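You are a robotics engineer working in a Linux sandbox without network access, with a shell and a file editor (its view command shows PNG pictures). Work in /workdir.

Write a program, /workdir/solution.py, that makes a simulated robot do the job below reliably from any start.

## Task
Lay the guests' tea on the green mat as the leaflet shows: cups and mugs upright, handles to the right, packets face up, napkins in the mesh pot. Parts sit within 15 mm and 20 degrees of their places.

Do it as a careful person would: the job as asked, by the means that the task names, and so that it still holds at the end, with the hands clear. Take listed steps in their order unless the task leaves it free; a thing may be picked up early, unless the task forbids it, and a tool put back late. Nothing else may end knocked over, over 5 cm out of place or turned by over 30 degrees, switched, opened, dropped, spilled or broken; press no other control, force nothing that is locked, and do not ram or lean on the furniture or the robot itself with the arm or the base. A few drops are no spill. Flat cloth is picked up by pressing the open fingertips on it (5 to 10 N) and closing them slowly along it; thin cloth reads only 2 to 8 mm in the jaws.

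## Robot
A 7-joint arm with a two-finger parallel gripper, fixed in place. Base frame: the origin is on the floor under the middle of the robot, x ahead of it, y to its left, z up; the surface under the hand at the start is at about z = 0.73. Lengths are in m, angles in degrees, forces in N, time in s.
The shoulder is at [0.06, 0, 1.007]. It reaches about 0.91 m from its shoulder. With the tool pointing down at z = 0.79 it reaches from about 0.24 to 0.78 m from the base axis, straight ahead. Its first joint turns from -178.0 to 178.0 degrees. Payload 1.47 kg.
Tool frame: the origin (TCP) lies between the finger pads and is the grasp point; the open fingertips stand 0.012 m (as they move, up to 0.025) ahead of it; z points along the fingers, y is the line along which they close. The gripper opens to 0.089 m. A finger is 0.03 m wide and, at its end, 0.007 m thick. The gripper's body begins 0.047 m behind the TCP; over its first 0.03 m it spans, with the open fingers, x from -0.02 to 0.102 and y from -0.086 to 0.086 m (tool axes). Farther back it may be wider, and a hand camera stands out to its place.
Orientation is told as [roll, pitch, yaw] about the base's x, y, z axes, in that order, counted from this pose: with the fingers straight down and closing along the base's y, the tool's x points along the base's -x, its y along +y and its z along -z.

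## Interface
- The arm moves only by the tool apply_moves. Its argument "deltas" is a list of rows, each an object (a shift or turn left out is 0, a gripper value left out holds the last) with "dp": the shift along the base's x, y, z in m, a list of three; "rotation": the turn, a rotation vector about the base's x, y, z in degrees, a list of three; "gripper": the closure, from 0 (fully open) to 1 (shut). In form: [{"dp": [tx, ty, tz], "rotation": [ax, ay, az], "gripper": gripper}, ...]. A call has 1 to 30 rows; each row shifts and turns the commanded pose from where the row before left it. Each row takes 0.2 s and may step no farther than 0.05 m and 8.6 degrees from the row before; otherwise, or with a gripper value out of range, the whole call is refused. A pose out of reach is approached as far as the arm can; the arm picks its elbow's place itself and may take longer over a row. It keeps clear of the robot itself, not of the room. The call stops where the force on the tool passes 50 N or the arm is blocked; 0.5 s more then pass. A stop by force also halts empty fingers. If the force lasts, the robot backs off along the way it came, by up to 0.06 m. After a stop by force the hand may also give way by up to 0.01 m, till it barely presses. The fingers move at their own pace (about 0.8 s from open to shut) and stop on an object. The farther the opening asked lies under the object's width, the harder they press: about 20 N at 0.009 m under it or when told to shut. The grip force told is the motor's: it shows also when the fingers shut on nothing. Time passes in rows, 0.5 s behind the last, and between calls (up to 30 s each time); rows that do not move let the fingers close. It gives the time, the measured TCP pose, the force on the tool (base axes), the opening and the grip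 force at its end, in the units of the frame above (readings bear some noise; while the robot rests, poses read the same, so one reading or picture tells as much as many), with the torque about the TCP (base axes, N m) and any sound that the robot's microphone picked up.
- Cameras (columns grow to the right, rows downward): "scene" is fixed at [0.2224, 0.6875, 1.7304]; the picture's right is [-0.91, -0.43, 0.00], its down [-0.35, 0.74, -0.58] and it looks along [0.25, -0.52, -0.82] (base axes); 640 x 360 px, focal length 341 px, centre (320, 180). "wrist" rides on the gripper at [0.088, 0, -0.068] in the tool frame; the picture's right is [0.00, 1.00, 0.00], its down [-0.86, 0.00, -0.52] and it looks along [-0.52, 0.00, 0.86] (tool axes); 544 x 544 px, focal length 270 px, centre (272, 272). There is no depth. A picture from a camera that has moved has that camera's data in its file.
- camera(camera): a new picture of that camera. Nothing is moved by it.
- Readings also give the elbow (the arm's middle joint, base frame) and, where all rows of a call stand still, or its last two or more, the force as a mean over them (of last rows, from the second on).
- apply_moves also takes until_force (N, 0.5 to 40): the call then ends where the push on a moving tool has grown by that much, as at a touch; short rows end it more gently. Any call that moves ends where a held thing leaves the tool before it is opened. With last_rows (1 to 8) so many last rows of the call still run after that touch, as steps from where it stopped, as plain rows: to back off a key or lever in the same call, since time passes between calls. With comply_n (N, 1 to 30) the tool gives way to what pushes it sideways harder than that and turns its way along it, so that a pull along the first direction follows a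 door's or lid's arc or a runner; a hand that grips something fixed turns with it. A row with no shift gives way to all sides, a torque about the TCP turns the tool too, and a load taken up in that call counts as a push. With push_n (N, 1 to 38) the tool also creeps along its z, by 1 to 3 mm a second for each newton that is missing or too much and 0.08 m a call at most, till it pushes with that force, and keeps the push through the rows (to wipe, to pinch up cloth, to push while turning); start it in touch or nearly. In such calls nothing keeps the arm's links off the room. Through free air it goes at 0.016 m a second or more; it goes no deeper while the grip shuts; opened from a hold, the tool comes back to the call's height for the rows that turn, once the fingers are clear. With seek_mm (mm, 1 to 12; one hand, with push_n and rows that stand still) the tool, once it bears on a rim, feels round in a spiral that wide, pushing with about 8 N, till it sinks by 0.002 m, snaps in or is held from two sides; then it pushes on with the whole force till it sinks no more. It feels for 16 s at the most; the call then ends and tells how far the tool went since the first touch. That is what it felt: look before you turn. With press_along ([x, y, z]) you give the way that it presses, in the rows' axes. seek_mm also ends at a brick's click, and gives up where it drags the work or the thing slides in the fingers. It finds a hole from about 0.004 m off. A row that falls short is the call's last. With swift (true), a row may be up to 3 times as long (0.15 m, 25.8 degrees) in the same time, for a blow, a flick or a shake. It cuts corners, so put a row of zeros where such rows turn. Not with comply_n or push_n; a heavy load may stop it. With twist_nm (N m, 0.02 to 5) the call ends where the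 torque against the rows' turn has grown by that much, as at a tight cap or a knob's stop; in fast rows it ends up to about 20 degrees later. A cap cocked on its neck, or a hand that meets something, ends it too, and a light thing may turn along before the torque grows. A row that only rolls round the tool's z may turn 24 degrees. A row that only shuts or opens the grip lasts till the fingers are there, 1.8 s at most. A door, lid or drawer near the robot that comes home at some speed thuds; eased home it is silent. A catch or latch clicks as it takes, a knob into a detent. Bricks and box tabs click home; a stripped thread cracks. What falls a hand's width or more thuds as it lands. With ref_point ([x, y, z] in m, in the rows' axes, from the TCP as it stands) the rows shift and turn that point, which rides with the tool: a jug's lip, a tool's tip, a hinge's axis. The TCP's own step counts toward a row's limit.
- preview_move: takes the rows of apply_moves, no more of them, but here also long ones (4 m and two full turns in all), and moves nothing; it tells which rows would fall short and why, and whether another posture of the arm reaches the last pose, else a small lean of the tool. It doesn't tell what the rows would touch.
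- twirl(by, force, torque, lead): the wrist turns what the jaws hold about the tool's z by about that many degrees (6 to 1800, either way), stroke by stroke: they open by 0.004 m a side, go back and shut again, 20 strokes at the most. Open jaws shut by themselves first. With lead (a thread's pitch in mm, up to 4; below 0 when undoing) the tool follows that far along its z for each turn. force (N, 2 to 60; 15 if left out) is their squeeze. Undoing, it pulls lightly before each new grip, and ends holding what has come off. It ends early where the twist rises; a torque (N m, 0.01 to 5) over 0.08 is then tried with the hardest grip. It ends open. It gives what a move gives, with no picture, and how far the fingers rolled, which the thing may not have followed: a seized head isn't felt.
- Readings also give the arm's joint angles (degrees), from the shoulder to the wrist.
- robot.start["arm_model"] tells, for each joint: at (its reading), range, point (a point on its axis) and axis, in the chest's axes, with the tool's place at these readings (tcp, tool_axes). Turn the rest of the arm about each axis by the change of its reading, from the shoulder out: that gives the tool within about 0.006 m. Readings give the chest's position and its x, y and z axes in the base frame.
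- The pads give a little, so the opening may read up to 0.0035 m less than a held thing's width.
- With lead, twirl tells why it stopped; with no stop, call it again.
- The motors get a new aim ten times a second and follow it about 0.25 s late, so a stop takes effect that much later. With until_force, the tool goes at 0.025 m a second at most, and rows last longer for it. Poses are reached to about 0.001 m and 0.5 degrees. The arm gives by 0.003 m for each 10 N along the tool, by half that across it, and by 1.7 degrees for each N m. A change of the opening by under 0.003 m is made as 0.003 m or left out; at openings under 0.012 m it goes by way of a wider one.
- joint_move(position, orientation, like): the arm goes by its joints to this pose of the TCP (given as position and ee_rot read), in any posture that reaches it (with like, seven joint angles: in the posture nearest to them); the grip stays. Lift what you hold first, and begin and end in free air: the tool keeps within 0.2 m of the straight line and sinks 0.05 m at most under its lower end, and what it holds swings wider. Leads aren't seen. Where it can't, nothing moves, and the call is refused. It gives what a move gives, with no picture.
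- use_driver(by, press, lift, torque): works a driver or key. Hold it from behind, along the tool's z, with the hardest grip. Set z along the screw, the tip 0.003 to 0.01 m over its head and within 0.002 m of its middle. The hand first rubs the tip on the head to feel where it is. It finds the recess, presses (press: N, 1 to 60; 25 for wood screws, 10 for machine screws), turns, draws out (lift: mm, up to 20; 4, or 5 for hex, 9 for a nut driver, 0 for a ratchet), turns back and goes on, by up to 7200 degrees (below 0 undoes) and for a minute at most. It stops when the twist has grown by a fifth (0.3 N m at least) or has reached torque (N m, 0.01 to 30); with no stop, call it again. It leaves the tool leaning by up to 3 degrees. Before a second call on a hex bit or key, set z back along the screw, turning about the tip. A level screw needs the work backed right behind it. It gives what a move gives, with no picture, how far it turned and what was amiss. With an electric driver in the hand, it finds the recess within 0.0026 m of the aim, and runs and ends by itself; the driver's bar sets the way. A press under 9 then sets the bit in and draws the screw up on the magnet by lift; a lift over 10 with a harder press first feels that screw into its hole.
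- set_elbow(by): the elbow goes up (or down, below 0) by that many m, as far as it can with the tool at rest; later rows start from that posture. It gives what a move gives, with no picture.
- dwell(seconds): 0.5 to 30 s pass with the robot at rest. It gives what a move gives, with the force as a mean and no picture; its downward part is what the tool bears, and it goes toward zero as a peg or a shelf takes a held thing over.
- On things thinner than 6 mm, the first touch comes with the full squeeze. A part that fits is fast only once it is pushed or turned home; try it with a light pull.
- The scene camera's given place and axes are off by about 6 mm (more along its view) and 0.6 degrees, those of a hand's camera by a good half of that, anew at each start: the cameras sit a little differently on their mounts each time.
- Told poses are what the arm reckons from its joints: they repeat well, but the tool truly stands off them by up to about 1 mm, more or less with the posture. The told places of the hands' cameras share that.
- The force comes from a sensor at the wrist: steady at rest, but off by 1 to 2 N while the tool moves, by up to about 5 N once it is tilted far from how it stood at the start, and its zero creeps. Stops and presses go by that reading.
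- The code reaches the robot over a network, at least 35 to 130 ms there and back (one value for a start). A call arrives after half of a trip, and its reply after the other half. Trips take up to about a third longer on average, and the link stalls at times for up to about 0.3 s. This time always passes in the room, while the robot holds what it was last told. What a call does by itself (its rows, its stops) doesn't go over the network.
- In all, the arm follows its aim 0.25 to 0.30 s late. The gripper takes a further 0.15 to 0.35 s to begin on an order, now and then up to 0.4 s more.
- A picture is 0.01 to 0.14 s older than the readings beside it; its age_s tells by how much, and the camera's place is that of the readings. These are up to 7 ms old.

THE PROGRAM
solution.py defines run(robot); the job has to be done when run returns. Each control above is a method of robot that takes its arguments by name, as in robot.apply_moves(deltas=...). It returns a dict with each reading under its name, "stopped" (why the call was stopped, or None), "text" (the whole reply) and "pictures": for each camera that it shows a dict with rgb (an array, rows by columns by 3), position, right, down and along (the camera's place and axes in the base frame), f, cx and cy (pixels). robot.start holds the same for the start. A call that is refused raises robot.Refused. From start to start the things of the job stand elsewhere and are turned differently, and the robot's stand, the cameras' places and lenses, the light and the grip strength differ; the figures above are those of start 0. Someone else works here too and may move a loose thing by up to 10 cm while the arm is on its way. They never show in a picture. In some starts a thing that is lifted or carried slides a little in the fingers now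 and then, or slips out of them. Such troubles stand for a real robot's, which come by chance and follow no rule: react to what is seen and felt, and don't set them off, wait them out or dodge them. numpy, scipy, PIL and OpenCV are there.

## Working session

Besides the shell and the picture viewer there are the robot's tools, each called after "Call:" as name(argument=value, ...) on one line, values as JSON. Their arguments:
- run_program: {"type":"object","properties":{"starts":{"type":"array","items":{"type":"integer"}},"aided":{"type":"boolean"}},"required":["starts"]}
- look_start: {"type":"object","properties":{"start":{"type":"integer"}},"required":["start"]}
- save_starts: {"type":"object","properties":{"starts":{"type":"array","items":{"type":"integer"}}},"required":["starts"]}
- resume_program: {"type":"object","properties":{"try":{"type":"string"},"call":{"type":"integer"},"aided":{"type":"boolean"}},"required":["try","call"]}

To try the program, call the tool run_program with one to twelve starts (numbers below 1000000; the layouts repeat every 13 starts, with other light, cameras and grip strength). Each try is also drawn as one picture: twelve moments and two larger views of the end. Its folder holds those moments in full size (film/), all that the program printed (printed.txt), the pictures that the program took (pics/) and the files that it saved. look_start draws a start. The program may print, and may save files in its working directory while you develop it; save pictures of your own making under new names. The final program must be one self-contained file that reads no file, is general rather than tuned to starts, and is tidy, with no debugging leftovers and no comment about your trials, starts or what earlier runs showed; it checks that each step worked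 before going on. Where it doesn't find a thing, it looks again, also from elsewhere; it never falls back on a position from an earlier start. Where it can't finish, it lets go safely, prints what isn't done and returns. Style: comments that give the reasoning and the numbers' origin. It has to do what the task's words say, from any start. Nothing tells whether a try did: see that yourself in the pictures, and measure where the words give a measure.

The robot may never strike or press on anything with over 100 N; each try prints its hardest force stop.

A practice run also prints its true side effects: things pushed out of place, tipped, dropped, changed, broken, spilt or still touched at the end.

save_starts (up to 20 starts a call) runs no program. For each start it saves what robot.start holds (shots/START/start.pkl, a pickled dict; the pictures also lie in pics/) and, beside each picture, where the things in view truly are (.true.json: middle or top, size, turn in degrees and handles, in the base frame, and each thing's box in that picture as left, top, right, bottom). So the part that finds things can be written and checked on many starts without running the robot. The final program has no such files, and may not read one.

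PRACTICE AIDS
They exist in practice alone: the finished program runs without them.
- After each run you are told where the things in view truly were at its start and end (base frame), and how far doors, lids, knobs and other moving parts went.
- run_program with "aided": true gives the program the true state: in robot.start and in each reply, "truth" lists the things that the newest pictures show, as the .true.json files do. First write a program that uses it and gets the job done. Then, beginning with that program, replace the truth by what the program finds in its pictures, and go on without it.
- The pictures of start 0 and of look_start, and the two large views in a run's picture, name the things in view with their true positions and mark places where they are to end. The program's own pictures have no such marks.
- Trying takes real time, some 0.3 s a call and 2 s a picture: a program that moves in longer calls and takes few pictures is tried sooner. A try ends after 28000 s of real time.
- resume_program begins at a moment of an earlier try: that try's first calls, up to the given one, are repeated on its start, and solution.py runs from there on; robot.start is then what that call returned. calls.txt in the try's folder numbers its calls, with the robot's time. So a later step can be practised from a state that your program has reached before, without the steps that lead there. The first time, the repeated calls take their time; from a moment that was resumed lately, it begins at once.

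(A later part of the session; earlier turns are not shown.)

```bash
cd /workdir; cat src/8_job.py
```

```text
# ---------------------------------------------------------------------------- the job

TABLE = 0.73                        # as the interface tells it; the calibration checks it
# Places in the mat's frame whose pictures cover the table within reach, and a second such round.
ROUNDS = ([(0, -0.36), (0.3, -0.36), (0.28, 0), (0.3, 0.4), (0, 0.4)],
          [(0, 0.65), (0.25, 0.6), (0.15, 0.25), (-0.05, 0), (0.15, -0.25), (0.1, -0.5)])


class Job:
    def __init__(self, robot):
        self.robot, self.arm = robot, Arm(robot)
        self.errors, self.tint = np.zeros(8), 0.0
        self.room = self.planner = self.home = None
        self.held = None            # (part, grips, hand pose in its frame) while the jaws hold it

    # ---- the first look round

    def picture(self):
        arm = self.arm
        return self.robot.camera(camera="wrist")["pictures"]["wrist"], arm.pose, arm.width, arm.joints[6]

    def shoot(self):
        return Shot(*self.picture(), self.errors, self.tint)

    def set_up(self):
        """Finds the mat and calibrates the hand camera on it. Returns a picture of it."""
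        arm, height = self.arm, TABLE + MAT_THICKNESS
        # Nothing on the table is higher than the leaflet's 0.27 m.
        arm.go(shift(z=max(0, height + 0.35 - arm.pose[2, 3])) @ arm.pose)
        # If it is not where the scene camera suggests, the hand camera looks all round.
        _, suggested = find_mat(Shot(self.robot.start["pictures"]["scene"]), height)
        for guess in [suggested] + [turn(Z, yaw) @ shift(0.48, 0, height) for yaw in (0, 45, 90, -45, -90)]:
            if not arm.kinematics.solve(viewing(guess[:3, 3], bearing(guess[:, 0]), 0, 0.4)[None])[1][0]:
                continue
            arm.change_posture(viewing(guess[:3, 3], bearing(guess[:, 0]), 0, 0.4))
            pictures = [self.picture()]
            score, mat = find_mat(Shot(*pictures[0]), height)
            if score < 0.55:
                continue
            # Views from opposite sides tell an error of the camera's mounting from one of the mat's place.
            for yaw, slope in ((80, -25), (0, 0), (-80, 25)):
                arm.go(viewing((mat @ shift(-0.02))[:3, 3], bearing(mat[:, 0]) + yaw, slope, 0.27))
                pictures.append(self.picture())
            arm.go(shift(z=height + 0.32 - arm.aim[2, 3]) @ arm.aim)
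            told, free = (calibrate([Shot(*picture) for picture in pictures], mat, levelled=levelled)
                          for levelled in (True, False))
            # The pictures tell the height only to 5 mm, so the told one holds unless another fits clearly better.
            mat, errors, quality = free if free[2] > told[2] + 0.08 else told
            if quality > 0.5:
                colours = [Shot(*picture, errors).sample(grid(mat, 0.14, 0.19, 0.005)) for picture in pictures]
                self.errors, self.tint = errors, np.nanmedian(colours, axis=(0, 1, 2)) - MAT_COLOUR
                self.room, self.home = Room(mat), viewing(mat[:3, 3], bearing(mat[:, 0]), 0, 0.4)
                self.planner = Planner(arm, self.room)
                return Shot(*pictures[0], self.errors, self.tint)
        raise Mishap("the mat was not found")

    def sweep(self, places):
        """Pictures of the places (in the mat's frame) from above everything on the table."""
        shots = []
        for place in places:
            point = (self.room.mat @ shift(*place))[:3, 3]
            yaw, slopes = bearing(point - self.arm.kinematics.shoulder), np.arange(0, 41, 10)
            hands = np.array([viewing(point, yaw, slope, 0.4 / np.cos(np.radians(slope))) for slope in slopes])
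            if self.reach(hands[cheapest(slopes / 30 + self.planner.strain(hands, OPEN), 5)]):
                shots.append(self.shoot())
        return shots

    def survey(self):
        """Finds the leaflet, the wall, the bare table and the parts."""
        shots = [self.set_up()]
        for places in ROUNDS:
            shots += self.sweep(places)
            if self.map_room(shots):
                return
        raise Mishap("the leaflet was not found, so no way is known to be free")

    def map_room(self, shots):
        room = self.room
        points, yaws = room.cells.reshape(-1, 3), bearing(room.mat[:, 0]) + np.arange(-45, 46, 1.5)
        finds = [find for shot in shots for find in search(LEAFLET, shot, points, yaws)]
        score, pose = max(finds, key=lambda find: find[0], default=(0, None))
        if score < LEAFLET.trust:
            return False
        room.fixtures += [solid.moved(pose) for solid in LEAFLET.solids]
        for shot in shots:
            room.note(shot)
        room.add_wall()
        self.assign(room.parts, shots)
        # Of two alike, the one nearer to the mat is taken first.
        for first, second in zip(room.parts, room.parts[1:]):
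            twins = first.name == second.name and not second.lost
            if twins and apart(second.pose, room.mat) < apart(first.pose, room.mat):
                first.shape, first.pose, second.shape, second.pose = second.shape, second.pose, first.shape, first.pose
        # Now that the parts are known, they can be told from what else lies on the table.
        room.votes[:] = 0
        for shot in shots:
            room.note(shot)
        return True

    def assign(self, parts, shots):
        """Gives the lost parts the best finds, anywhere on the table, that are not some other part."""
        room = self.room
        points = room.cells[ndimage.binary_dilation(room.top, iterations=3)]
        points = points[norm(points - self.arm.kinematics.shoulder) < 1.0]
        kinds = {part.name: part for part in parts}
        finds = [find for part in kinds.values() for shot in shots for find in self.finds(part, shot, points)]
        for _, shape, pose in sorted(finds, key=lambda find: -find[0]):
            part = next((part for part in parts if part.lost and part.name == shape.name), None)
            if part and not room.clashes(part, shape, pose):
                part.shape, part.pose, part.lost = shape, pose, False

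    # ---- looking at one part

    def finds(self, part, shot, points):
        """Trusted finds (score, shape, pose) of the part among the points."""
        room, eye = self.room, shot.pose[:3, 3]
        points = points[unit(eye - points)[:, 2] > 0.6]
        points = points[~room.hidden(eye, points, room.fixtures)]
        points[:, 2] = room.surface(points)
        in_base = np.zeros(len(points), bool)
        if part.base is not None and not part.base.lost:
            in_base = norm((points - part.base.pose[:3, 3])[:, :2]) < 0.027
            points[in_base, 2] = part.target()[2, 3]
        finds = []
        for shape in part.shapes + (part.shapes[0].propped if part.missed else []):
            # The napkins stand nowhere but in the pot.
            for score, pose in search(shape, shot, points[in_base] if shape is NAPKINS[0] else points):
                # Where another part is known to be, the clearly better match counts.
                rivals = [polish(other.shape, shot, other.pose)[0] for other in room.clashes(part, shape, pose)]
                if score > shape.trust and score > max(rivals, default=0) + 0.05:
                    finds.append((score, shape, pose))
        return finds

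    def view(self, point, distance, part=None, avoid=()):
        arm = self.arm
        if arm.width < OPEN - 0.005:
            arm.grip(OPEN)
        # With the upper arm upright, the first and third joint can wind up against each other.
        if abs(arm.joints[2]) > 60 or abs(arm.joints[4]) > 130 or arm.joints[5] < 10:
            self.unwind()
        for _ in range(2):
            if self.reach(self.planner.views(point, distance, part, avoid)):
                return self.shoot()
            if self.planner.route(self.home) is not None:
                break
            # No way at all leads on from here, as when a joint has come to its stop.
            self.unwind()
        raise Mishap("no view of it can be reached")

    def hunt(self, part):
        """Searches the whole table for a lost part, beginning where it was last seen."""
        points = apply(self.room.mat, [(*place, 0) for places in ROUNDS for place in places])
        if part.pose is not None:
            points = points[np.argsort(norm(points - part.pose[:3, 3]))]
        for point in points:
            with contextlib.suppress(Mishap):
                self.assign([part], [self.view(point, 0.33)])
                if not part.lost:
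                    return
        raise Mishap("it is nowhere to be seen")

    def update(self, part, shot, span):
        """Takes the best find of the part within the span from where it was. False if there is none."""
        before = part.pose
        finds = self.finds(part, shot, grid(shift(*before[:3, 3]), span, span, 0.003).reshape(-1, 3))
        if finds:
            _, part.shape, part.pose = max(finds, key=lambda find: find[0] - 0.3 * apart(find[2], before))
            if apart(part.pose, before) > 0.015:
                part.tried = []
        part.missed = not finds or part.shape not in part.shapes
        return bool(finds)

    def look(self, part):
        """Finds the part anew from right above it, or else from other sides and farther off."""
        if part.lost:
            self.hunt(part)
        room, used = self.room, []
        for distance in (0.25, 0.25, 0.3, 0.36, 0.42):
            aimed = part.pose
            shot = self.view(aimed[:3, 3] + part.shape.height / 2 * Z, distance, part, used)
            self.follow_mat(shot)
            if not self.update(part, shot, 0.55 * distance):
                used.append(shot.pose[:3, 3])
                continue
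            # Its neighbours may have been pushed.
            for other in room.found():
                near = other is not part and apart(other.pose, part.pose) < 0.2
                if near and self.still_there(other, shot, 0.004) is False:
                    self.update(other, shot, 0.1)
            room.note(shot)
            if apart(part.pose, aimed) < 0.04:
                if part.shape in SPOON and self.face_down(part, shot):
                    part.shape = FACE_DOWN
                return
        part.lost = True
        raise Mishap("it is not to be seen")

    def face_down(self, spoon, shot):
        """Whether the spoon has turned over. A doubt is settled from close by."""
        if rim_light(shot, spoon.pose) > 0.03:
            return False
        return rim_light(self.view(apply(spoon.pose, bowl_outline(0, 4)).mean(axis=0), 0.15, spoon), spoon.pose) < -0.06

    def follow_mat(self, shot):
        """If the picture does not show the mat where it was, finds it anew from high above."""
        room = self.room
        if self.shows(shot, MAT, room.mat, room.solids(), 0.004) is False:
            shots = [self.view(room.mat[:3, 3], 0.36)]
            # The things on it spoil its outline, so the place where it was is tried too.
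            guesses = room.mat, find_mat(shots[0], room.mat[2, 3])[1]
            fits = [calibrate(shots, guess, corrected=True) for guess in guesses]
            mat, _, quality = max(fits, key=lambda fit: fit[2])
            if quality > 0.3 and unlikeness(mat, room.mat) > 0.003:
                room.move_mat(mat)

    def still_there(self, part, shot, leeway):
        return self.shows(shot, part.shape, part.pose, self.room.solids(part) + part.solids()[:1], leeway)

    def shows(self, shot, shape, pose, solids, leeway):
        """Whether the marks that the solids leave in sight show the shape at the pose. None if none are in sight."""
        eye, marks = shot.pose[:3, 3], []
        for mark in shape.round_marks + shape.marks:
            points = apply(pose, mark.probes)
            hidden = self.room.hidden(eye, points + 0.008 * unit(eye - points), solids)
            plain = (np.isfinite(shot.sample(points)[..., 0]) & ~hidden).all(axis=0)
            if plain.mean() > 0.3:
                marks.append(Mark(mark.probes[:, plain], mark.test))
        if not marks:
            return None
        # The tray and the spoon rest raise a part by up to 10 mm.
        for rise in (0, 0.005, 0.01):
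            score, seen = polish(shape, shot, shift(z=rise) @ pose, marks)
            if score > 0.55 and unlikeness(shift(z=-rise) @ seen, pose) < leeway:
                return True
        return False

    # ---- moving the hand

    def drive(self, path):
        stopped = self.arm.follow(path)
        if stopped:
            raise Mishap(f"the arm stopped ({stopped})")

    def reach(self, goals):
        """Goes to the first of the goals to which there is a free way. False if there is none."""
        for goal in goals:
            path = self.planner.route(goal, self.held)
            if path is not None:
                self.drive(path)
                return True
        return False

    def travel(self, goal):
        if not self.reach([goal]):
            raise Mishap("there is no free way")

    def touch(self, goal, force):
        """Goes on in rows of 2 mm, so that a contact stays gentle. True if it met one."""
        start = self.arm.aim
        way = goal[:3, 3] - start[:3, 3]
        parts = np.linspace(0, 1, int(norm(way) / 0.002) + 2)[1:]
        return bool(self.arm.follow([shift(*part * way) @ start for part in parts], force))

    def approach(self, part, grips, hand):
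        """Brings the hand over the part, and makes sure that nobody has moved it meanwhile."""
        part.tried.append(hand)
        self.arm.grip(grips.opening)
        self.travel(grips.backed(part.pose @ hand, HOVER))
        # A view from here may be poor. Once looks from above have twice found it unmoved, they count.
        if len(part.tried) <= 2 and not self.still_there(part, self.shoot(), 0.016):
            raise Mishap("it is no longer where it was")

    def fetch(self, part, grips, hand):
        """Comes in to the part and grips it."""
        arm, goal = self.arm, part.pose @ hand
        self.approach(part, grips, hand)
        if grips.feel:
            blocked = arm.go(grips.backed(goal, 0.018), 4)
            if not blocked and self.touch(grips.backed(goal, -0.005), 2):
                # The fingertips come forward as they close.
                arm.go(grips.backed(arm.aim, 0.0007 + finger_reach(grips.width) - finger_reach(grips.opening)))
        else:
            blocked = arm.go(grips.backed(goal, 0.012), 4) or self.touch(goal, 4)
            blocked = blocked and norm((arm.pose - goal)[:3, 3]) > 0.004
        if blocked:
            arm.go(grips.backed(goal, HOVER))
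            raise Mishap("the fingers met something")
        self.seize(part, grips, hand)

    def seize(self, part, grips, hand):
        # 15 mm under its width gives the full squeeze.
        self.arm.grip(max(0, grips.width - 0.015))
        if not grips.holds(self.arm.width):
            self.arm.grip(grips.opening)
            self.arm.go(grips.backed(self.arm.aim, HOVER))
            raise Mishap("the jaws did not close on it")
        self.held = part, grips, hand

    def deliver(self, target):
        """Carries the held part till its frame is at the target, sets it down and opens a little."""
        _, grips, hand = self.held
        goal = target @ hand
        if grips.slanted:
            # A pinched saucer hangs down by about 10 degrees, and so lands 4 mm nearer to the hand.
            goal = shift(*0.004 * unit(goal[:2, 2])) @ goal
        self.travel(goal)
        if not grips.holds(self.arm.width):
            raise Mishap("it slipped out")
        if not self.arm.go(shift(z=0.012) @ goal, 3):
            self.touch(shift(z=-0.002 if grips.slanted else -0.012) @ goal, 3)
        # If it has slid in the jaws it lands early, but by no more than the pads' length.
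        if (self.arm.pose - goal)[2, 3] > 0.042:
            self.arm.go(shift(z=0.02) @ self.arm.aim)
            raise Mishap("it met something on the way down")
        self.arm.grip(grips.release)
        self.held = None

    def recover(self):
        """After a mishap: puts back what the jaws still hold, and draws the hand up."""
        arm = self.arm
        if self.held:
            part, grips, hand = self.held
            if grips.holds(arm.width):
                try:
                    self.deliver(part.pose)
                except Mishap:
                    self.touch(shift(z=self.room.table - arm.aim[2, 3]) @ arm.aim, 3)
            if self.held:
                below = arm.pose @ inverse(hand)
                part.pose = shift(*below[:2, 3], self.room.table) @ turn(Z, bearing(below[:, 0]))
            arm.grip(grips.release)
            self.held = None
            arm.go(grips.backed(arm.aim, 0.06), 6)

    def unwind(self):
        """Brings the arm back into its plain posture, high over the mat, where there is room for that."""
        arm = self.arm
        arm.go(shift(z=max(0, (self.home - arm.aim)[2, 3])) @ arm.aim)
        arm.go(shift(*(self.home - arm.aim)[:3, 3]) @ arm.aim)
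        arm.change_posture(self.home)

    # ---- moving a part

    def move(self, part, grips, targets, extra=0.0):
        """Takes the part to the best of the targets. False if there is no way to."""
        plan = self.planner.transfer(part, grips, np.array(targets), extra) if len(targets) else None
        if plan is None:
            return False
        hand, target = plan
        self.fetch(part, grips, hand)
        self.deliver(target)
        part.pose, part.tried = target, []
        if part.shape.tipping and grips is part.shape.tipping[0]:
            _, quarter, part.shape = part.shape.tipping
            part.pose = target @ inverse(quarter)
            if part.shape.tipping:
                self.tip_again(part)
        self.drive(blend(self.arm.aim, grips.backed(self.arm.aim, 0.06)))
        return True

    def tip_again(self, part):
        """Gives a cup its second quarter turn. In between, the open jaws stay round it so that it cannot roll off."""
        grips, quarter, upright = part.shape.tipping
        part.tried.append(grips.hands[0])
        self.drive(blend(self.arm.aim, part.pose @ grips.hands[0]))
        self.seize(part, grips, grips.hands[0])
        station = part.pose @ turn(Z, 180)
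        self.deliver(station @ quarter)
        part.shape, part.pose, part.tried = upright, station, []

    def park(self, part, shun=()):
        """Gets the part to where it is out of the way, and easy to take to its place. False if there is no way to."""
        shape = part.shape
        if shape is NAPKINS[0]:
            # Out of the pot they would not keep standing.
            return False
        part.parked.append(part.pose)

        def carry(grips, outline):
            poses, costs = self.planner.free_poses(part, outline, range(0, 360, 45), True, shun)
            costs += self.planner.prospects(part, poses)
            # It should not end as it has lain before.
            for before in part.parked:
                costs += [3 * ramp(unlikeness(pose, before), 0.12, 0.04) for pose in poses]
            best = cheapest(costs, 100)
            return self.move(part, grips, poses[best], costs[best])

        # Drawing it along is surer than a spare grip, so it gets the first three turns.
        return (carry(shape.grips, shape.balls[:, :3]) or len(part.parked) <= 3 and self.draw(part)
                or shape.spare_grips and carry(shape.spare_grips, circle(norm(shape.balls[:, :2]).max(), 0, 16))
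                or self.draw(part))

    def draw(self, part):
        """Presses a fingertip on a flat part that no grip reaches, and draws it nearer or clear of its neighbours."""
        plan = part.shape.presses and self.planner.pull(part)
        if not plan:
            return False
        arm, (hand, way) = self.arm, plan
        goal = part.pose @ hand
        self.approach(part, part.shape.presses, hand)
        if not arm.go(shift(z=0.015) @ goal, 4) and self.touch(shift(z=-0.008) @ goal, 2.5):
            # 4 N is well under what dents soft food.
            arm.drag(way, 4)
            part.pose, part.tried = shift(*(arm.pose - goal)[:2, 3]) @ part.pose, []
        self.drive(blend(arm.aim, shift(z=0.05) @ arm.aim))
        return True

    def make_room(self, part):
        """Parks the nearest of the parts that may keep the hand from the part or from its place."""
        others = self.room.movable(part)
        # One that is laid already is only taken if it is right beside the part.
        costs = [(apart(other.pose, part.pose) + 0.13 if other.laid()
                  else min(apart(other.pose, part.pose), apart(other.pose, part.place)))
                 - other.shape.height + 0.1 * len(other.parked) for other in others]
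        return any(costs[index] < 0.2 and self.put_aside(others[index], (part.pose, part.place))
                   for index in cheapest(costs, 3))

    def put_aside(self, part, shun=()):
        """Parks the part, unless a closer look shows that it is in its place after all. False if it cannot."""
        astray = not part.laid()
        self.look(part)
        if astray and part.laid():
            return True
        parked = self.park(part, shun)
        if parked:
            self.look(part)
        return parked

    def advance(self, part):
        """Makes the next move that the part needs. False if none is possible."""
        shape = part.shape
        if part.last_move():
            # Either end of the napkins may come up.
            for _ in range(1 if shape is part.shapes[0] else 2):
                if self.move(part, *part.last_move()):
                    return True
                part.pose = part.pose @ turn(Z, shape.period)
            return self.park(part)
        if not shape.tipping:
            # A propped part that is set down on the bare table topples into one of its level shapes.
            return self.park(part)
        grips, quarter, _ = shape.tipping
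        stations, costs = self.planner.stations(part)
        # Where it cannot be tipped as it lies, it is first taken to a station as it is.
        ways = [(grips, quarter), (shape.grips, np.eye(4)), (shape.spare_grips, np.eye(4))]
        if shape.rolling and len(part.tried) > 1:
            ways.insert(0, shape.rolling)
        return (any(grips and self.move(part, grips, stations @ change, costs) for grips, change in ways)
                or self.draw(part))

    def lay(self, part):
        """Looks at the part and moves it, until it is seen in its place. Returns what hindered that, or None."""
        troubles, checking = [], part.laid()
        # The longest honest way takes six moves; the rest is for mishaps.
        for attempt in range(20):
            try:
                obstacle = self.room.in_the_way(part)
                if obstacle and self.put_aside(obstacle):
                    continue
                self.look(part)
                if part.within(*(PASSABLE if checking or attempt > 7 else GOOD)):
                    return None
                if self.advance(part):
                    troubles = []
                    continue
                if part.laid():
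                    return None
                if not self.make_room(part):
                    raise Mishap("no grip on it can be reached")
            except Mishap as mishap:
                troubles.append(str(mishap))
                self.recover()
                if troubles[-4:] == 4 * troubles[-1:]:
                    break
        return troubles[-1] if troubles else "it would not stay in its place"

    def work(self):
        """Lays the parts in order, then checks them all and lays again any that are off. Returns the failures."""
        self.survey()
        parts = self.room.parts
        failures, due = dict.fromkeys(parts), parts
        for _ in range(3):
            # A part that is seen pushed from its place comes before all the later ones again.
            for _ in range(2 * len(parts)):
                if due:
                    part = due[0]
                    on_nothing = part.base is not None and not part.base.laid()
                    failures[part] = f"the {part.base.name} for it is not in place" if on_nothing else self.lay(part)
                    due = [other for other in parts if other in due[1:] or not (failures[other] or other.laid())]
            # This view also leaves the hand open and clear of everything.
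            shot = self.view(self.room.mat[:3, 3], 0.34)
            self.follow_mat(shot)
            due = [part for part in parts if failures[part] or not self.still_there(part, shot, 0.008)]
            if not due:
                break
        return [f"the {part.name}: {reason}" for part, reason in failures.items() if reason]


def run(robot):
    try:
        failures = Job(robot).work()
    except Mishap as mishap:
        failures = [f"the setting was given up, since {mishap}"]
    for failure in failures:
        print("Not done:", failure)
```

```bash
cd /workdir; cat src/6_room.py src/7_planning.py
```

```text
# ---------------------------------------------------------------------------- the room

class Room:
    """What is known of the table: the mat, the parts, fixed obstacles and where it is bare."""

    STEP = 0.003

    def __init__(self, mat):
        self.mat, self.parts = mat, setting(mat)
        self.table = mat[2, 3] - MAT_THICKNESS
        # The robot's own foot and column.
        self.fixtures = [Solid(shift(0.06, 0, 0.9), 0.085, 0.2), Solid(shift(0.03, 0, 0.4), 0.15, 0.15, 0.35)]
        self.axes = mat[:3, :2]
        self.cells = grid(mat @ shift(0.1, 0.1, -MAT_THICKNESS), 0.5, 0.8, self.STEP)
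        self.on_mat = self.off_mat(self.cells) < 0.008
        self.votes = np.zeros(self.on_mat.shape)
        self._measure()

    def off_mat(self, points):
        """How far points lie outside the mat's edge, below zero inside."""
        return (np.abs(apply(inverse(self.mat), points)[..., :2]) - MAT_HALF).max(axis=-1)

    def move_mat(self, mat):
        """Takes note that the mat has been shifted, with all that lies on it."""
        change = mat @ inverse(self.mat)
        for part in self.parts:
            part.place = change @ part.place
            if part.pose is not None and self.off_mat(part.pose[:3, 3]) < 0:
                part.pose = change @ part.pose
        self.mat = mat
        self.on_mat = self.off_mat(self.cells) < 0.008
        self._measure()

    def surface(self, points):
        return self.table + MAT_THICKNESS * (self.off_mat(points) < 0)

    def solids(self, but=None):
        known = [part for part in self.parts if part.pose is not None and part is not but]
        return self.fixtures + [solid for part in known for solid in part.solids()]

    def found(self):
        return [part for part in self.parts if not part.lost]

    def in_the_way(self, part):
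        """A part, not laid yet, that lies on the part's place or too near it for the fingers, or None."""
        final, target = part.shapes[0], part.target()
        for other in self.found():
            if other is part or other.laid() or part.laid():
                continue
            gaps = [solid.distance(apply(target, final.balls[:, :3])).min() for solid in other.solids()]
            gaps += [solid.moved(target).distance(apply(other.pose, other.shape.balls[:, :3])).min()
                     for solid in final.solids]
            if min(gaps) < 0.018:
                return other
        return None

    def movable(self, part):
        """The other parts that can be taken away without harm to it or to one that they bear."""
        bearers = [other.base for other in self.parts if other is part or other.laid()]
        return [other for other in self.found() if other is not part and other not in bearers]

    def clashes(self, part, shape, pose):
        """The other parts that are known to be where this one would be."""
        def covers(shape, pose, other):
            # A spoon that lies raised is seen up to 15 mm off, differently from each side.
            inside = min(solid.moved(pose).distance(other[:3, 3] + 0.005 * Z) for solid in shape.solids) < 0.003
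            return inside or apart(pose, other) < 0.018

        others = [other for other in self.found() if other is not part and {shape, other.shape} not in NESTED]
        return [other for other in others if covers(shape, pose, other.pose) or covers(other.shape, other.pose, pose)]

    def hidden(self, eye, points, solids):
        return np.any([solid.hides(eye, points) for solid in solids], axis=0)

    def note(self, shot):
        """Marks the table bare or not, wherever the picture shows it from steeply above."""
        colours, eye = shot.sample(self.cells), shot.pose[:3, 3]
        seen = np.isfinite(colours[..., 0]) & (unit(eye - self.cells)[..., 2] > 0.72)
        covered = np.zeros_like(seen)
        covered[seen] = self.hidden(eye, self.cells[seen], self.solids())
        covered = ndimage.binary_dilation(covered, iterations=3)
        seen[seen] = ~self.hidden(eye, self.cells[seen], self.fixtures)
        wood = likeness(ndimage.median_filter(np.nan_to_num(colours), (3, 3, 1)), WOOD) > 0.5
        # Glare can hide wood in one picture, so a vote against it counts less.
        votes = np.where(self.on_mat | wood, 1.0, -0.6) * (seen & ~covered)
        # Under a part, the table is guessed to be as it is next to it.
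        votes += 0.5 * ndimage.gaussian_filter(votes, 6) * (seen & covered)
        self.votes = np.clip(self.votes + votes, -1.5, 1.5)
        self._measure()

    def _measure(self):
        # Specks of under 15 mm are glare or shade. Brown patches of under 100 cm2 may lie beyond the table.
        bare = ndimage.binary_closing(self.on_mat | (self.votes > 0), np.ones((5, 5)))
        regions, _ = ndimage.label(ndimage.binary_opening(bare, np.ones((7, 7))))
        top = (regions > 0) & (np.bincount(regions.ravel())[regions] * self.STEP ** 2 > 0.01)
        hull = cv2.convexHull(np.argwhere(top)[:, ::-1].astype(np.int32))
        self.top = cv2.fillConvexPoly(np.zeros(top.shape, np.uint8), hull, 1) > 0
        self.inland = self.STEP * ndimage.distance_transform_edt(self.top)
        bare &= self.top
        self.free = self.STEP * ndimage.distance_transform_edt(bare)
        clutter = self.top & ~bare
        self.uncluttered = self.STEP * (ndimage.distance_transform_edt(~clutter)
                                        - ndimage.distance_transform_edt(clutter))

    def lookup(self, field, points):
        index = (points - self.cells[0, 0]) @ self.axes / self.STEP
        return ndimage.map_coordinates(field, np.moveaxis(index, -1, 0), order=1, mode="nearest")

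    def add_wall(self):
        """The wall stands on the table's far edge: the nearest line behind the mat with no table beyond."""
        points = self.cells[self.top]
        lines = [self.mat @ turn(Z, yaw) for yaw in range(-30, 31)]
        depths = [apply(inverse(line), points)[:, 0].max() for line in lines]
        best = np.argmin(depths / np.cos(np.radians(range(-30, 31))))
        self.fixtures.append(Solid(lines[best] @ shift(depths[best] + 0.1), 0.1, 1.5, 1.5))

    def gap(self, balls, but=None, most=0.05):
        """The least distance from each row of balls to the solids, as far as it is under most."""
        centres, radii = balls[..., :3], balls[..., 3]
        middles = centres.mean(axis=1)
        spans = (norm(centres - middles[:, None]) + radii).max(axis=1)
        gaps = np.full(len(balls), most)
        for solid in self.solids(but):
            near = solid.distance(middles) - spans < gaps
            if near.any():
                gaps[near] = np.minimum(gaps[near], (solid.distance(centres[near]) - radii[near]).min(axis=1))
        return gaps

    def headroom(self, balls):
        """The same for the table top, and for what else lies on it, taken as 18 mm high like the tray."""
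        centres, radii = balls[..., :3], balls[..., 3]
        over = centres[..., 2] - self.surface(centres) - radii
        beside = self.lookup(self.uncluttered, centres) - radii
        return over.min(axis=1), np.maximum(over - 0.018, beside).min(axis=1)

# ---------------------------------------------------------------------------- planning

HOVER = 0.08                        # from here the hand camera sees a thing between the fingertips
SIGHT = 16                          # at this tilt the clear middle of its picture looks straight down


def viewing(point, yaw, slope, distance):
    """The hand pose that shows a point from a distance, along a line that leans by slope."""
    eye = point - distance * hand_at((0, 0, 0), yaw, slope)[:3, 2]
    return hand_at(eye, yaw, slope + SIGHT) @ shift(*-CAMERA_PLACE)


class Planner:
    """Chooses views, grips and routes that the arm can reach without touching anything."""

    def __init__(self, arm, room):
        self.arm, self.room, self.kinematics = arm, room, arm.kinematics

    def strain(self, hands, width, but=None, grips=None):
        """A cost for each hand pose, infinite where it is out of reach or something is in the way.

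        With grips, the way in is checked too.
        """
        joints, hit = self.kinematics.solve(hands)
        if grips:
            hovering, near = self.kinematics.refine(grips.backed(hands, HOVER), joints, 8)
            hit &= near & (hovering[:, 3] > 27) & (hovering[:, 5] > 16)
        costs = np.full(len(hands), np.inf)
        if not hit.any():
            return costs
        hands, joints = hands[hit], joints[hit]
        fingers = carried(hands, np.vstack([finger_balls(width), knuckle_balls(width)]))
        bulk = np.hstack([carried(hands, BODY_BALLS), self.kinematics.wrist_balls(joints)])
        floor, clutter = self.room.headroom(bulk)
        tight, wide = np.full(len(hands), np.inf), floor
        backs = [grips.backed(hands, distance) for distance in (0.025, 0.05, HOVER)] if grips else []
        # The hand comes straight down at the end of its way, and the leaflet leans over the table beside it.
        backs += [shift(z=rise) @ (backs or [hands])[-1] for rise in (0.025, 0.05, 0.075, 0.1)]
        for back in [hands] + backs:
            back = np.pad((back - hands)[:, None, :3, 3], ((0, 0), (0, 0), (0, 1)))
            tight = np.minimum(tight, self.room.gap(fingers + back, but))
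            wide = np.minimum(wide, self.room.gap(bulk + back, but))
        # The map of clutter is rough, so it only counts against a pose and does not rule it out.
        cost = (1.5 * ramp(tight, 0.008, 0) + 1.5 * ramp(wide, 0.03, 0.004) + 2 * ramp(clutter, 0.006, -0.006)
                + 2 * ramp(self.room.headroom(fingers)[1], 0.001, -0.008)
                + 0.5 * ramp(np.abs(joints[:, 6]), 90, 170) + 0.5 * ramp(np.abs(joints[:, 4]), 45, 115)
                + ramp(joints[:, 3], 45, 27) + ramp(joints[:, 3], 160, 175) + ramp(joints[:, 5], 28, 20))
        costs[hit] = np.where((tight > 0) & (wide > 0.004), cost, np.inf)
        return costs

    def views(self, point, distance, but=None, avoid=()):
        """Hand poses that show the point from about that far, best first; avoid lists used camera places."""
        options = np.array(list(itertools.product(range(-180, 180, 20), (0, -12, 12, 25, 40), (0, 0.06, 0.13))))
        hands = np.array([viewing(point, yaw_of(self.arm.aim) + spin, slope, distance + extra)
                          for spin, slope, extra in options])
        costs = np.abs(options) @ (1 / 200, 1 / 25, 1 / 0.08) + self.strain(hands, OPEN)
        eyes = apply(hands, [CAMERA_PLACE])[:, 0]
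        for used in avoid:
            costs += 3 * ramp(norm(eyes - used), 0.12, 0.04)
        # The sight line is checked from the point's side, for a ring round it.
        for spot in point + circle(0.04, 0, 6):
            costs += 0.6 * self.room.hidden(spot, eyes, self.room.solids(but))
        return [hands[index] for index in cheapest(costs, 8)]

    def picks(self, part, grips):
        """The cost of each grip on the part as it lies; those like one that failed cost more."""
        costs = grips.costs + self.strain(part.pose @ grips.hands, grips.opening, part, grips)
        for turns in grips.turns:
            swept = apply(part.pose @ turns, part.shape.balls[:, :3])
            room = np.minimum(self.room.lookup(self.room.uncluttered, swept).min(axis=1),
                              self.room.gap(carried(part.pose @ turns, part.shape.balls), part))
            costs += 3 * ramp(room, 0.003, -0.006)
        for failed in part.tried:
            costs += [1.5 * ramp(unlikeness(hand, failed), 0.03, 0) for hand in grips.hands]
        return costs

    def transfer(self, part, grips, targets, extra=0.0):
        """The best grip (a tool pose in the part's frame) and target (that frame at the end), or None."""
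        picks = self.picks(part, grips)
        best = cheapest(picks, max(8, 600 // len(targets)))
        if not best:
            return None
        places = (targets[:, None] @ grips.hands[best]).reshape(-1, 4, 4)
        costs = self.strain(places, grips.release, part, grips).reshape(len(targets), -1)
        spin = np.abs(wrap(yaw_of(places).reshape(costs.shape) - yaw_of(part.pose @ grips.hands[best])))
        costs += picks[best] + np.reshape(extra, (-1, 1)) + spin / 400
        for _ in range(8):
            index = costs.argmin()
            if np.isinf(costs.flat[index]):
                break
            hand, target = grips.hands[best[index % len(best)]], targets[index // len(best)]
            pick = part.pose @ hand
            start = pick, self.kinematics.solve(pick[None])[0][0]
            if self.route(target @ hand, (part, grips, hand), start) is not None:
                return hand, target
            costs[:, index % len(best)] += 0.5
            costs[index // len(best)] += 0.5
            costs.flat[index] = np.inf
        return None

    def pull(self, part):
        """A hand pose (in its frame) that presses on the part and the way to draw it to a better spot, or None."""
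        room, presses = self.room, part.shape.presses
        hands = part.pose @ presses.hands
        costs = self.picks(part, presses)
        spot = part.pose[:3, 3]
        # It may not be drawn over anything, nor over the mat's edge. From far out it has to come nearer.
        space = self.space(room.solids(part))
        plans = []
        for yaw, length in itertools.product(range(0, 360, 15), (0.04, 0.07, 0.1, 0.14)):
            steps = np.linspace(0, length, 6)[:, None] * turn(Z, yaw)[:3, 0]
            margins = room.lookup(space, apply(part.pose, part.shape.balls[:, :3]) + steps[:, None]).min(axis=1)
            free = margins[-1] > 0.01 and margins[1:].min() > min(0.002, margins[0] - 0.001)
            sides = room.off_mat(spot + steps[1:]) < 0
            out = norm((spot + steps - self.kinematics.shoulder)[:, :2])
            if free and sides.all() == sides.any() and out[-1] < max(0.58, out[0] - length / 5):
                cost = 2 * ramp(margins[-1], 0.05, 0.01) + max(0.36 - out[-1], 0, out[-1] - 0.58) / 0.04 + 3 * length
                plans.append((cost, steps[1:]))
        best = cheapest(costs, 40)
        options = []
        for cost, steps in sorted(plans, key=lambda plan: plan[0])[:44] if best else []:
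            along = np.array([shift(*step) @ hands[index] for index in best for step in steps])
            totals = cost + costs[best] + self.strain(along, 0, part, presses).reshape(len(best), -1).max(axis=1)
            options += [(totals[index], presses.hands[best[index]], steps[-1]) for index in cheapest(totals, 1)]
        return min(options, key=lambda option: option[0])[1:] if options else None

    def space(self, solids):
        """For each cell of the table, how far it is to the solids, to clutter or to the edge."""
        return np.min([self.room.free] + [solid.distance(self.room.cells + 0.012 * Z) for solid in solids], axis=0)

    def free_poses(self, part, outline, yaws, for_long, shun=()):
        """Level poses for a part with room round its outline and far from shun, and their costs.

        For a long stay it keeps off the places that are filled before its turn comes.
        """
        room = self.room
        solids = room.solids(part)
        if for_long:
            solids += [solid.moved(other.place) for other in room.parts[:room.parts.index(part) + 1]
                       for solid in other.shapes[0].solids]
        space = self.space(solids)
        points = room.cells[::8, ::8][space[::8, ::8] > 0.025]
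        points[:, 2] = room.surface(points)
        yaws = bearing(room.mat[:, 0]) + np.array(yaws)
        poses = upright_poses(np.repeat(points, len(yaws), axis=0), np.tile(yaws, len(points)))
        outlines = apply(poses, outline)
        margins, off_mat = room.lookup(space, outlines).min(axis=1), room.off_mat(outlines)
        level = (off_mat.min(axis=1) > 0) | (off_mat.max(axis=1) < 0.005)
        # The arm is at its most nimble 0.36 to 0.58 m from its axis.
        out = norm((poses[:, :3, 3] - self.kinematics.shoulder)[:, :2])
        costs = (norm(poses[:, :3, 3] - part.pose[:3, 3]) / 0.6 + 2 * ramp(margins, 0.045, 0.01)
                 + 0.5 * ramp(out, 0.36, 0.24) + 6 * ramp(out, 0.58, 0.9)
                 + sum(4 * ramp(norm((poses - pose)[:, :2, 3]), 0.35, 0.05) for pose in shun))
        best = cheapest(np.where(level & (margins > 0.01) & (out < 0.7), costs, np.inf), 600)
        return poses[best], costs[best]

    def prospects(self, part, poses):
        """For each of the poses, the cost of taking the part from there with a grip that suits its place."""
        if not part.last_move() or not len(poses):
            return 0.0
        grips, targets = part.last_move()
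        places = (targets[:2, None] @ grips.hands).reshape(-1, 4, 4)
        fits = grips.costs + self.strain(places, grips.release, part, grips).reshape(-1, len(grips.hands)).min(axis=0)
        costs = [fits[index] - fits.min() + self.strain(poses @ grips.hands[index], grips.opening, part, grips)
                 for index in cheapest(fits, 5)]
        return np.min(costs + [np.full(len(poses), 4.0)], axis=0)

    def stations(self, part):
        """Free poses where the part can be tipped, with their costs."""
        grips, quarter, tipped = part.shape.tipping
        outline = circle(0.06 if tipped in SPOON else 0.048, 0, 12)
        poses, costs = self.free_poses(part, outline, range(0, 360, 30), False)
        # If a cup got away, it could roll 6 cm before its handle stopped it.
        costs += 2 * ramp(self.room.lookup(self.room.inland, poses[:, :3, 3]), 0.12, 0.07)
        leaning = grips.hands[0], quarter @ grips.hands[0]
        for hand in (*leaning, *blend(*leaning)[3::4]):
            costs = costs + self.strain(poses @ hand, grips.opening, part, grips) / 2
            best = cheapest(costs, len(costs))
            poses, costs = poses[best], costs[best]
        return poses[:30], costs[:30]

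    def route(self, goal, held=None, start=None):
        """Poses that lead to the goal, or with a load to right above it. None if there is no way.

        held is (part, grips, hand pose in its frame); start is (pose, joints), or else the arm's own.
        """
        ahead = start is not None
        start = start or (self.arm.aim, self.kinematics.unwound(self.arm.joints))
        end = goal, self.kinematics.solve(goal[None])[0][0]
        plans = [([start, end], False, 2.0)]
        if held:
            # A load should stay level, and be tipped only over the free spot where it is to land.
            plans.insert(0, ([start, end], True, 1.3))
            level = turn(Z, yaw_of(goal) - yaw_of(start[0])) @ start[0]
            level[:3, 3] = goal[:3, 3]
            joints, hit = self.kinematics.solve(level[None])
            if hit[0] and angle_between(level, goal) > 45:
                plans.insert(0, ([start, (level, joints[0]), end], True, 1.0))
        best, least = None, np.inf
        for stops, level, weight in plans:
            legs = [self.arc(*stops[k:k + 2], level) for k in range(len(stops) - 1)]
            line, guess = (np.concatenate([[first], *column]) for first, column in zip(start, zip(*legs)))
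            cost, path = Course(self, held, line, guess, ahead).best()
            if weight * cost < least:
                best, least = path, weight * cost
                if ahead:
                    break
        return best

    def arc(self, start, end, level):
        """The poses and joints on the way that turns the joints evenly.

        With level, the lean and the distance from the shoulder change evenly instead.
        """
        change = end[1] - start[1]
        # The hand turns the way round that keeps the last joint within its range.
        spin = change[0] - change[6]
        spin += wrap(yaw_of(end[0]) - yaw_of(start[0]) - spin)
        poses = blend(start[0], end[0], spin, int(np.abs(change).sum() / 12) + 1)
        parts = np.arange(1, len(poses) + 1)[:, None] / len(poses)
        joints = start[1] + parts * change
        if level:
            centre = self.kinematics.shoulder[:2]
            radii = np.linspace(norm(start[0][:2, 3] - centre), norm(end[0][:2, 3] - centre), len(poses) + 1)
            poses[:, :2, 3] = centre + radii[1:, None] * unit(poses[:, :2, 3] - centre)
        else:
            heights = poses[:-1, 2, 3].copy()
            poses[:-1] = self.kinematics.forward(joints)[0][:-1]
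            poses[:-1, 2, 3] = heights
        return poses, joints


class Course:
    """The best way along a line of hand poses, which may be left sideways and upward.

    A load is kept low and over the table, so that it comes to no harm if it slips.
    """

    SPARE = 0.02
    SIDEWAYS = np.linspace(-0.21, 0.21, 29)
    RISES = 0, 0.008, 0.018, 0.03, 0.045, 0.06, 0.08, 0.105, 0.135, 0.17, 0.21, 0.26, 0.32

    def __init__(self, planner, held, line, joints, ahead):
        self.room, self.kinematics, self.line, self.joints = planner.room, planner.kinematics, line, joints
        # A plan made ahead keeps a reserve, so that it still passes when the time comes.
        self.reserve = int(ahead)
        self.part, width = (held[0], held[1].width) if held else (None, planner.arm.width)
        self.fingers = np.vstack([finger_balls(width), knuckle_balls(width)])
        if held:
            self.load = carried(inverse(held[2])[None], self.part.shape.balls)[0]
            # It must not drag even if it slides down till the pads just hold its top.
            hold = apply(line[0], self.load[:, :3])[:, 2].max() - apply(line[0], self.fingers[:, :3])[:, 2].min()
            self.sag = np.clip(hold + 0.006 - self.SPARE, held[1].droop, 0.025)

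    def groups(self, poses):
        """The balls of the fingers, of the gripper's body and, last, of the load."""
        groups = [carried(poses, self.fingers), carried(poses, BODY_BALLS)]
        return groups + [carried(shift(z=-self.sag) @ poses, self.load)] if self.part else groups

    def risks(self, poses):
        """The cost of a metre's way at each pose, with the load's height counted apart."""
        groups = self.groups(poses)
        spare = np.min([(self.room.gap(balls, self.part, self.SPARE), *self.room.headroom(balls)) for balls in groups],
                       axis=(0, 1))
        risks = np.where(spare > 0.003 + 0.003 * self.reserve, 25 * ramp(spare, self.SPARE - 0.001, 0.003) ** 2, np.inf)
        if not self.part:
            return risks, 1.0
        drop = groups[-1][..., 2].min(axis=1) + self.sag - self.room.table
        inland = self.room.lookup(self.room.inland, groups[-1][..., :3].mean(axis=1))
        return risks, 1 + (drop / 0.04) ** 2 + 15 * ramp(inland, 0.10, 0.03)

    def followed(self, poses, guess, margin):
        """The joints for the poses, which of them the arm can take with a margin (degrees), and the wrist's room."""
        joints, hit = self.kinematics.refine(poses, guess, 8)
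        # The elbow and the wrist stay bent, as far as they are at the start.
        least = np.minimum(np.add((25, 13), margin + 2 * self.reserve), self.joints[0, [3, 5]] - 2)
        hit &= (joints[:, [3, 5]] > least).all(axis=1)
        return joints, hit, self.room.gap(self.kinematics.wrist_balls(joints), self.part, 0.03)

    def lattice(self):
        """For each pose of the line and each step sideways: the pose at its best height, the joints and the cost."""
        chord = (self.line[-1] - self.line[0])[:3, 3] * (1, 1, 0)
        outward = (self.line[0, :3, 3] - self.kinematics.shoulder) * (1, 1, 0)
        side = unit(np.cross(chord, Z) if norm(chord) > 0.03 else outward)
        lows = self.line.copy()
        floor = self.room.mat[2, 3] + self.SPARE
        lift = floor - np.hstack([balls[..., 2] - balls[..., 3] for balls in self.groups(lows)]).min(axis=1)
        lows[:, 2, 3] += lift if self.part else np.maximum(lift, 0)
        lows = (np.array([shift(*step * side) for step in self.SIDEWAYS]) @ lows[:, None]).reshape(-1, 4, 4)
        poses, joints = lows.copy(), np.repeat(self.joints, len(self.SIDEWAYS), axis=0)
        costs, open_ones = np.full(len(lows), np.inf), np.arange(len(lows))
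        for rise in self.RISES:
            raised = shift(z=rise) @ lows[open_ones]
            risks, plain = self.risks(raised)
            plain = plain + rise / 0.1 + np.zeros(len(raised))
            totals, tracks = risks + plain, joints[open_ones]
            better = totals < costs[open_ones]
            if better.any():
                tracks[better], hit, room = self.followed(raised[better], tracks[better], 1)
                # The wrist needs more room than the hand, since the arm picks its elbow's place itself.
                totals[better] += np.where(hit & (room > 0.002), 25 * ramp(room, 0.03, 0.004) ** 2
                                           + 4 * ramp(tracks[better, 5], 26, 14), np.inf)
                better = totals < costs[open_ones]
                chosen = open_ones[better]
                poses[chosen], joints[chosen], costs[chosen] = raised[better], tracks[better], totals[better]
            open_ones = open_ones[costs[open_ones] > plain + 0.5]
            if not len(open_ones):
                break
        return poses, joints, costs

    def best(self):
        """The cost and the poses of the best way that passes a closer check, or (inf, None)."""
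        poses, joints, costs = self.lattice()
        index = np.arange(len(poses)).reshape(len(self.line), -1)
        links = [(index[:-1], index[1:]), (index[:, :-1], index[:, 1:]),
                 (index[:-1, :-1], index[1:, 1:]), (index[:-1, 1:], index[1:, :-1])]
        here, there = (np.concatenate([link[end].ravel() for link in links]) for end in (0, 1))
        # A step that only turns the hand takes as long as one of 15 mm.
        lengths = np.maximum(norm((poses[here] - poses[there])[:, :3, 3]), 0.015)
        lengths[np.abs(joints[here] - joints[there]).max(axis=1) > 24 - 4 * self.reserve] = np.inf
        first, last = index[[0, -1], len(self.SIDEWAYS) // 2]
        for _ in range(4):
            graph = sparse.csr_matrix((lengths * (costs[here] + costs[there]), (here, there)), (len(poses),) * 2)
            totals, onward = sparse.csgraph.dijkstra(graph, False, last, return_predecessors=True)
            if np.isinf(totals[first]):
                break
            nodes = [first]
            while nodes[-1] != last:
                nodes.append(onward[nodes[-1]])
            path, faults = self.walk(poses[nodes], joints[nodes])
            if not faults.any():
                return totals[first], path
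            costs[np.array(nodes)[faults]] += 50
        return np.inf, None

    def walk(self, poses, joints):
        """The rows from the line's start through the poses to its end, and the poses near which they do not pass."""
        # It rises before it comes to what is in the way, and sinks only behind it.
        poses[:, 2, 3] = ndimage.maximum_filter1d(poses[:, 2, 3], 3) if self.part else np.maximum(
            poses[:, 2, 3], ndimage.maximum_filter1d(poses[:, 2, 3] - 0.015, 3))
        stops, guesses = [self.line[0], *poses, self.line[-1]], [self.joints[0], *joints, self.joints[-1]]
        legs = [blend(*stops[k:k + 2], step=0.03) for k in range(len(stops) - 1)]
        guess = np.vstack([np.linspace(*guesses[k:k + 2], len(leg) + 1)[1:] for k, leg in enumerate(legs)])
        path, leg_of = np.vstack(legs), np.repeat(np.arange(len(legs)), [len(leg) for leg in legs])
        _, passes, room = self.followed(path, guess, 0)
        passes &= room > min(0.012, room[0] - 0.004, room[-1] - 0.004)
        # Straight up from the start and down to the end there is no less room than at these.
        across = (leg_of > 0) & (leg_of < len(legs) - 1)
        passes[across] &= np.isfinite(self.risks(path[across])[0])
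        faults = np.isin(np.arange(len(poses)), np.r_[leg_of[~passes], leg_of[~passes] - 1])
        return path[leg_of < len(legs) - 1] if self.part else path, faults
```

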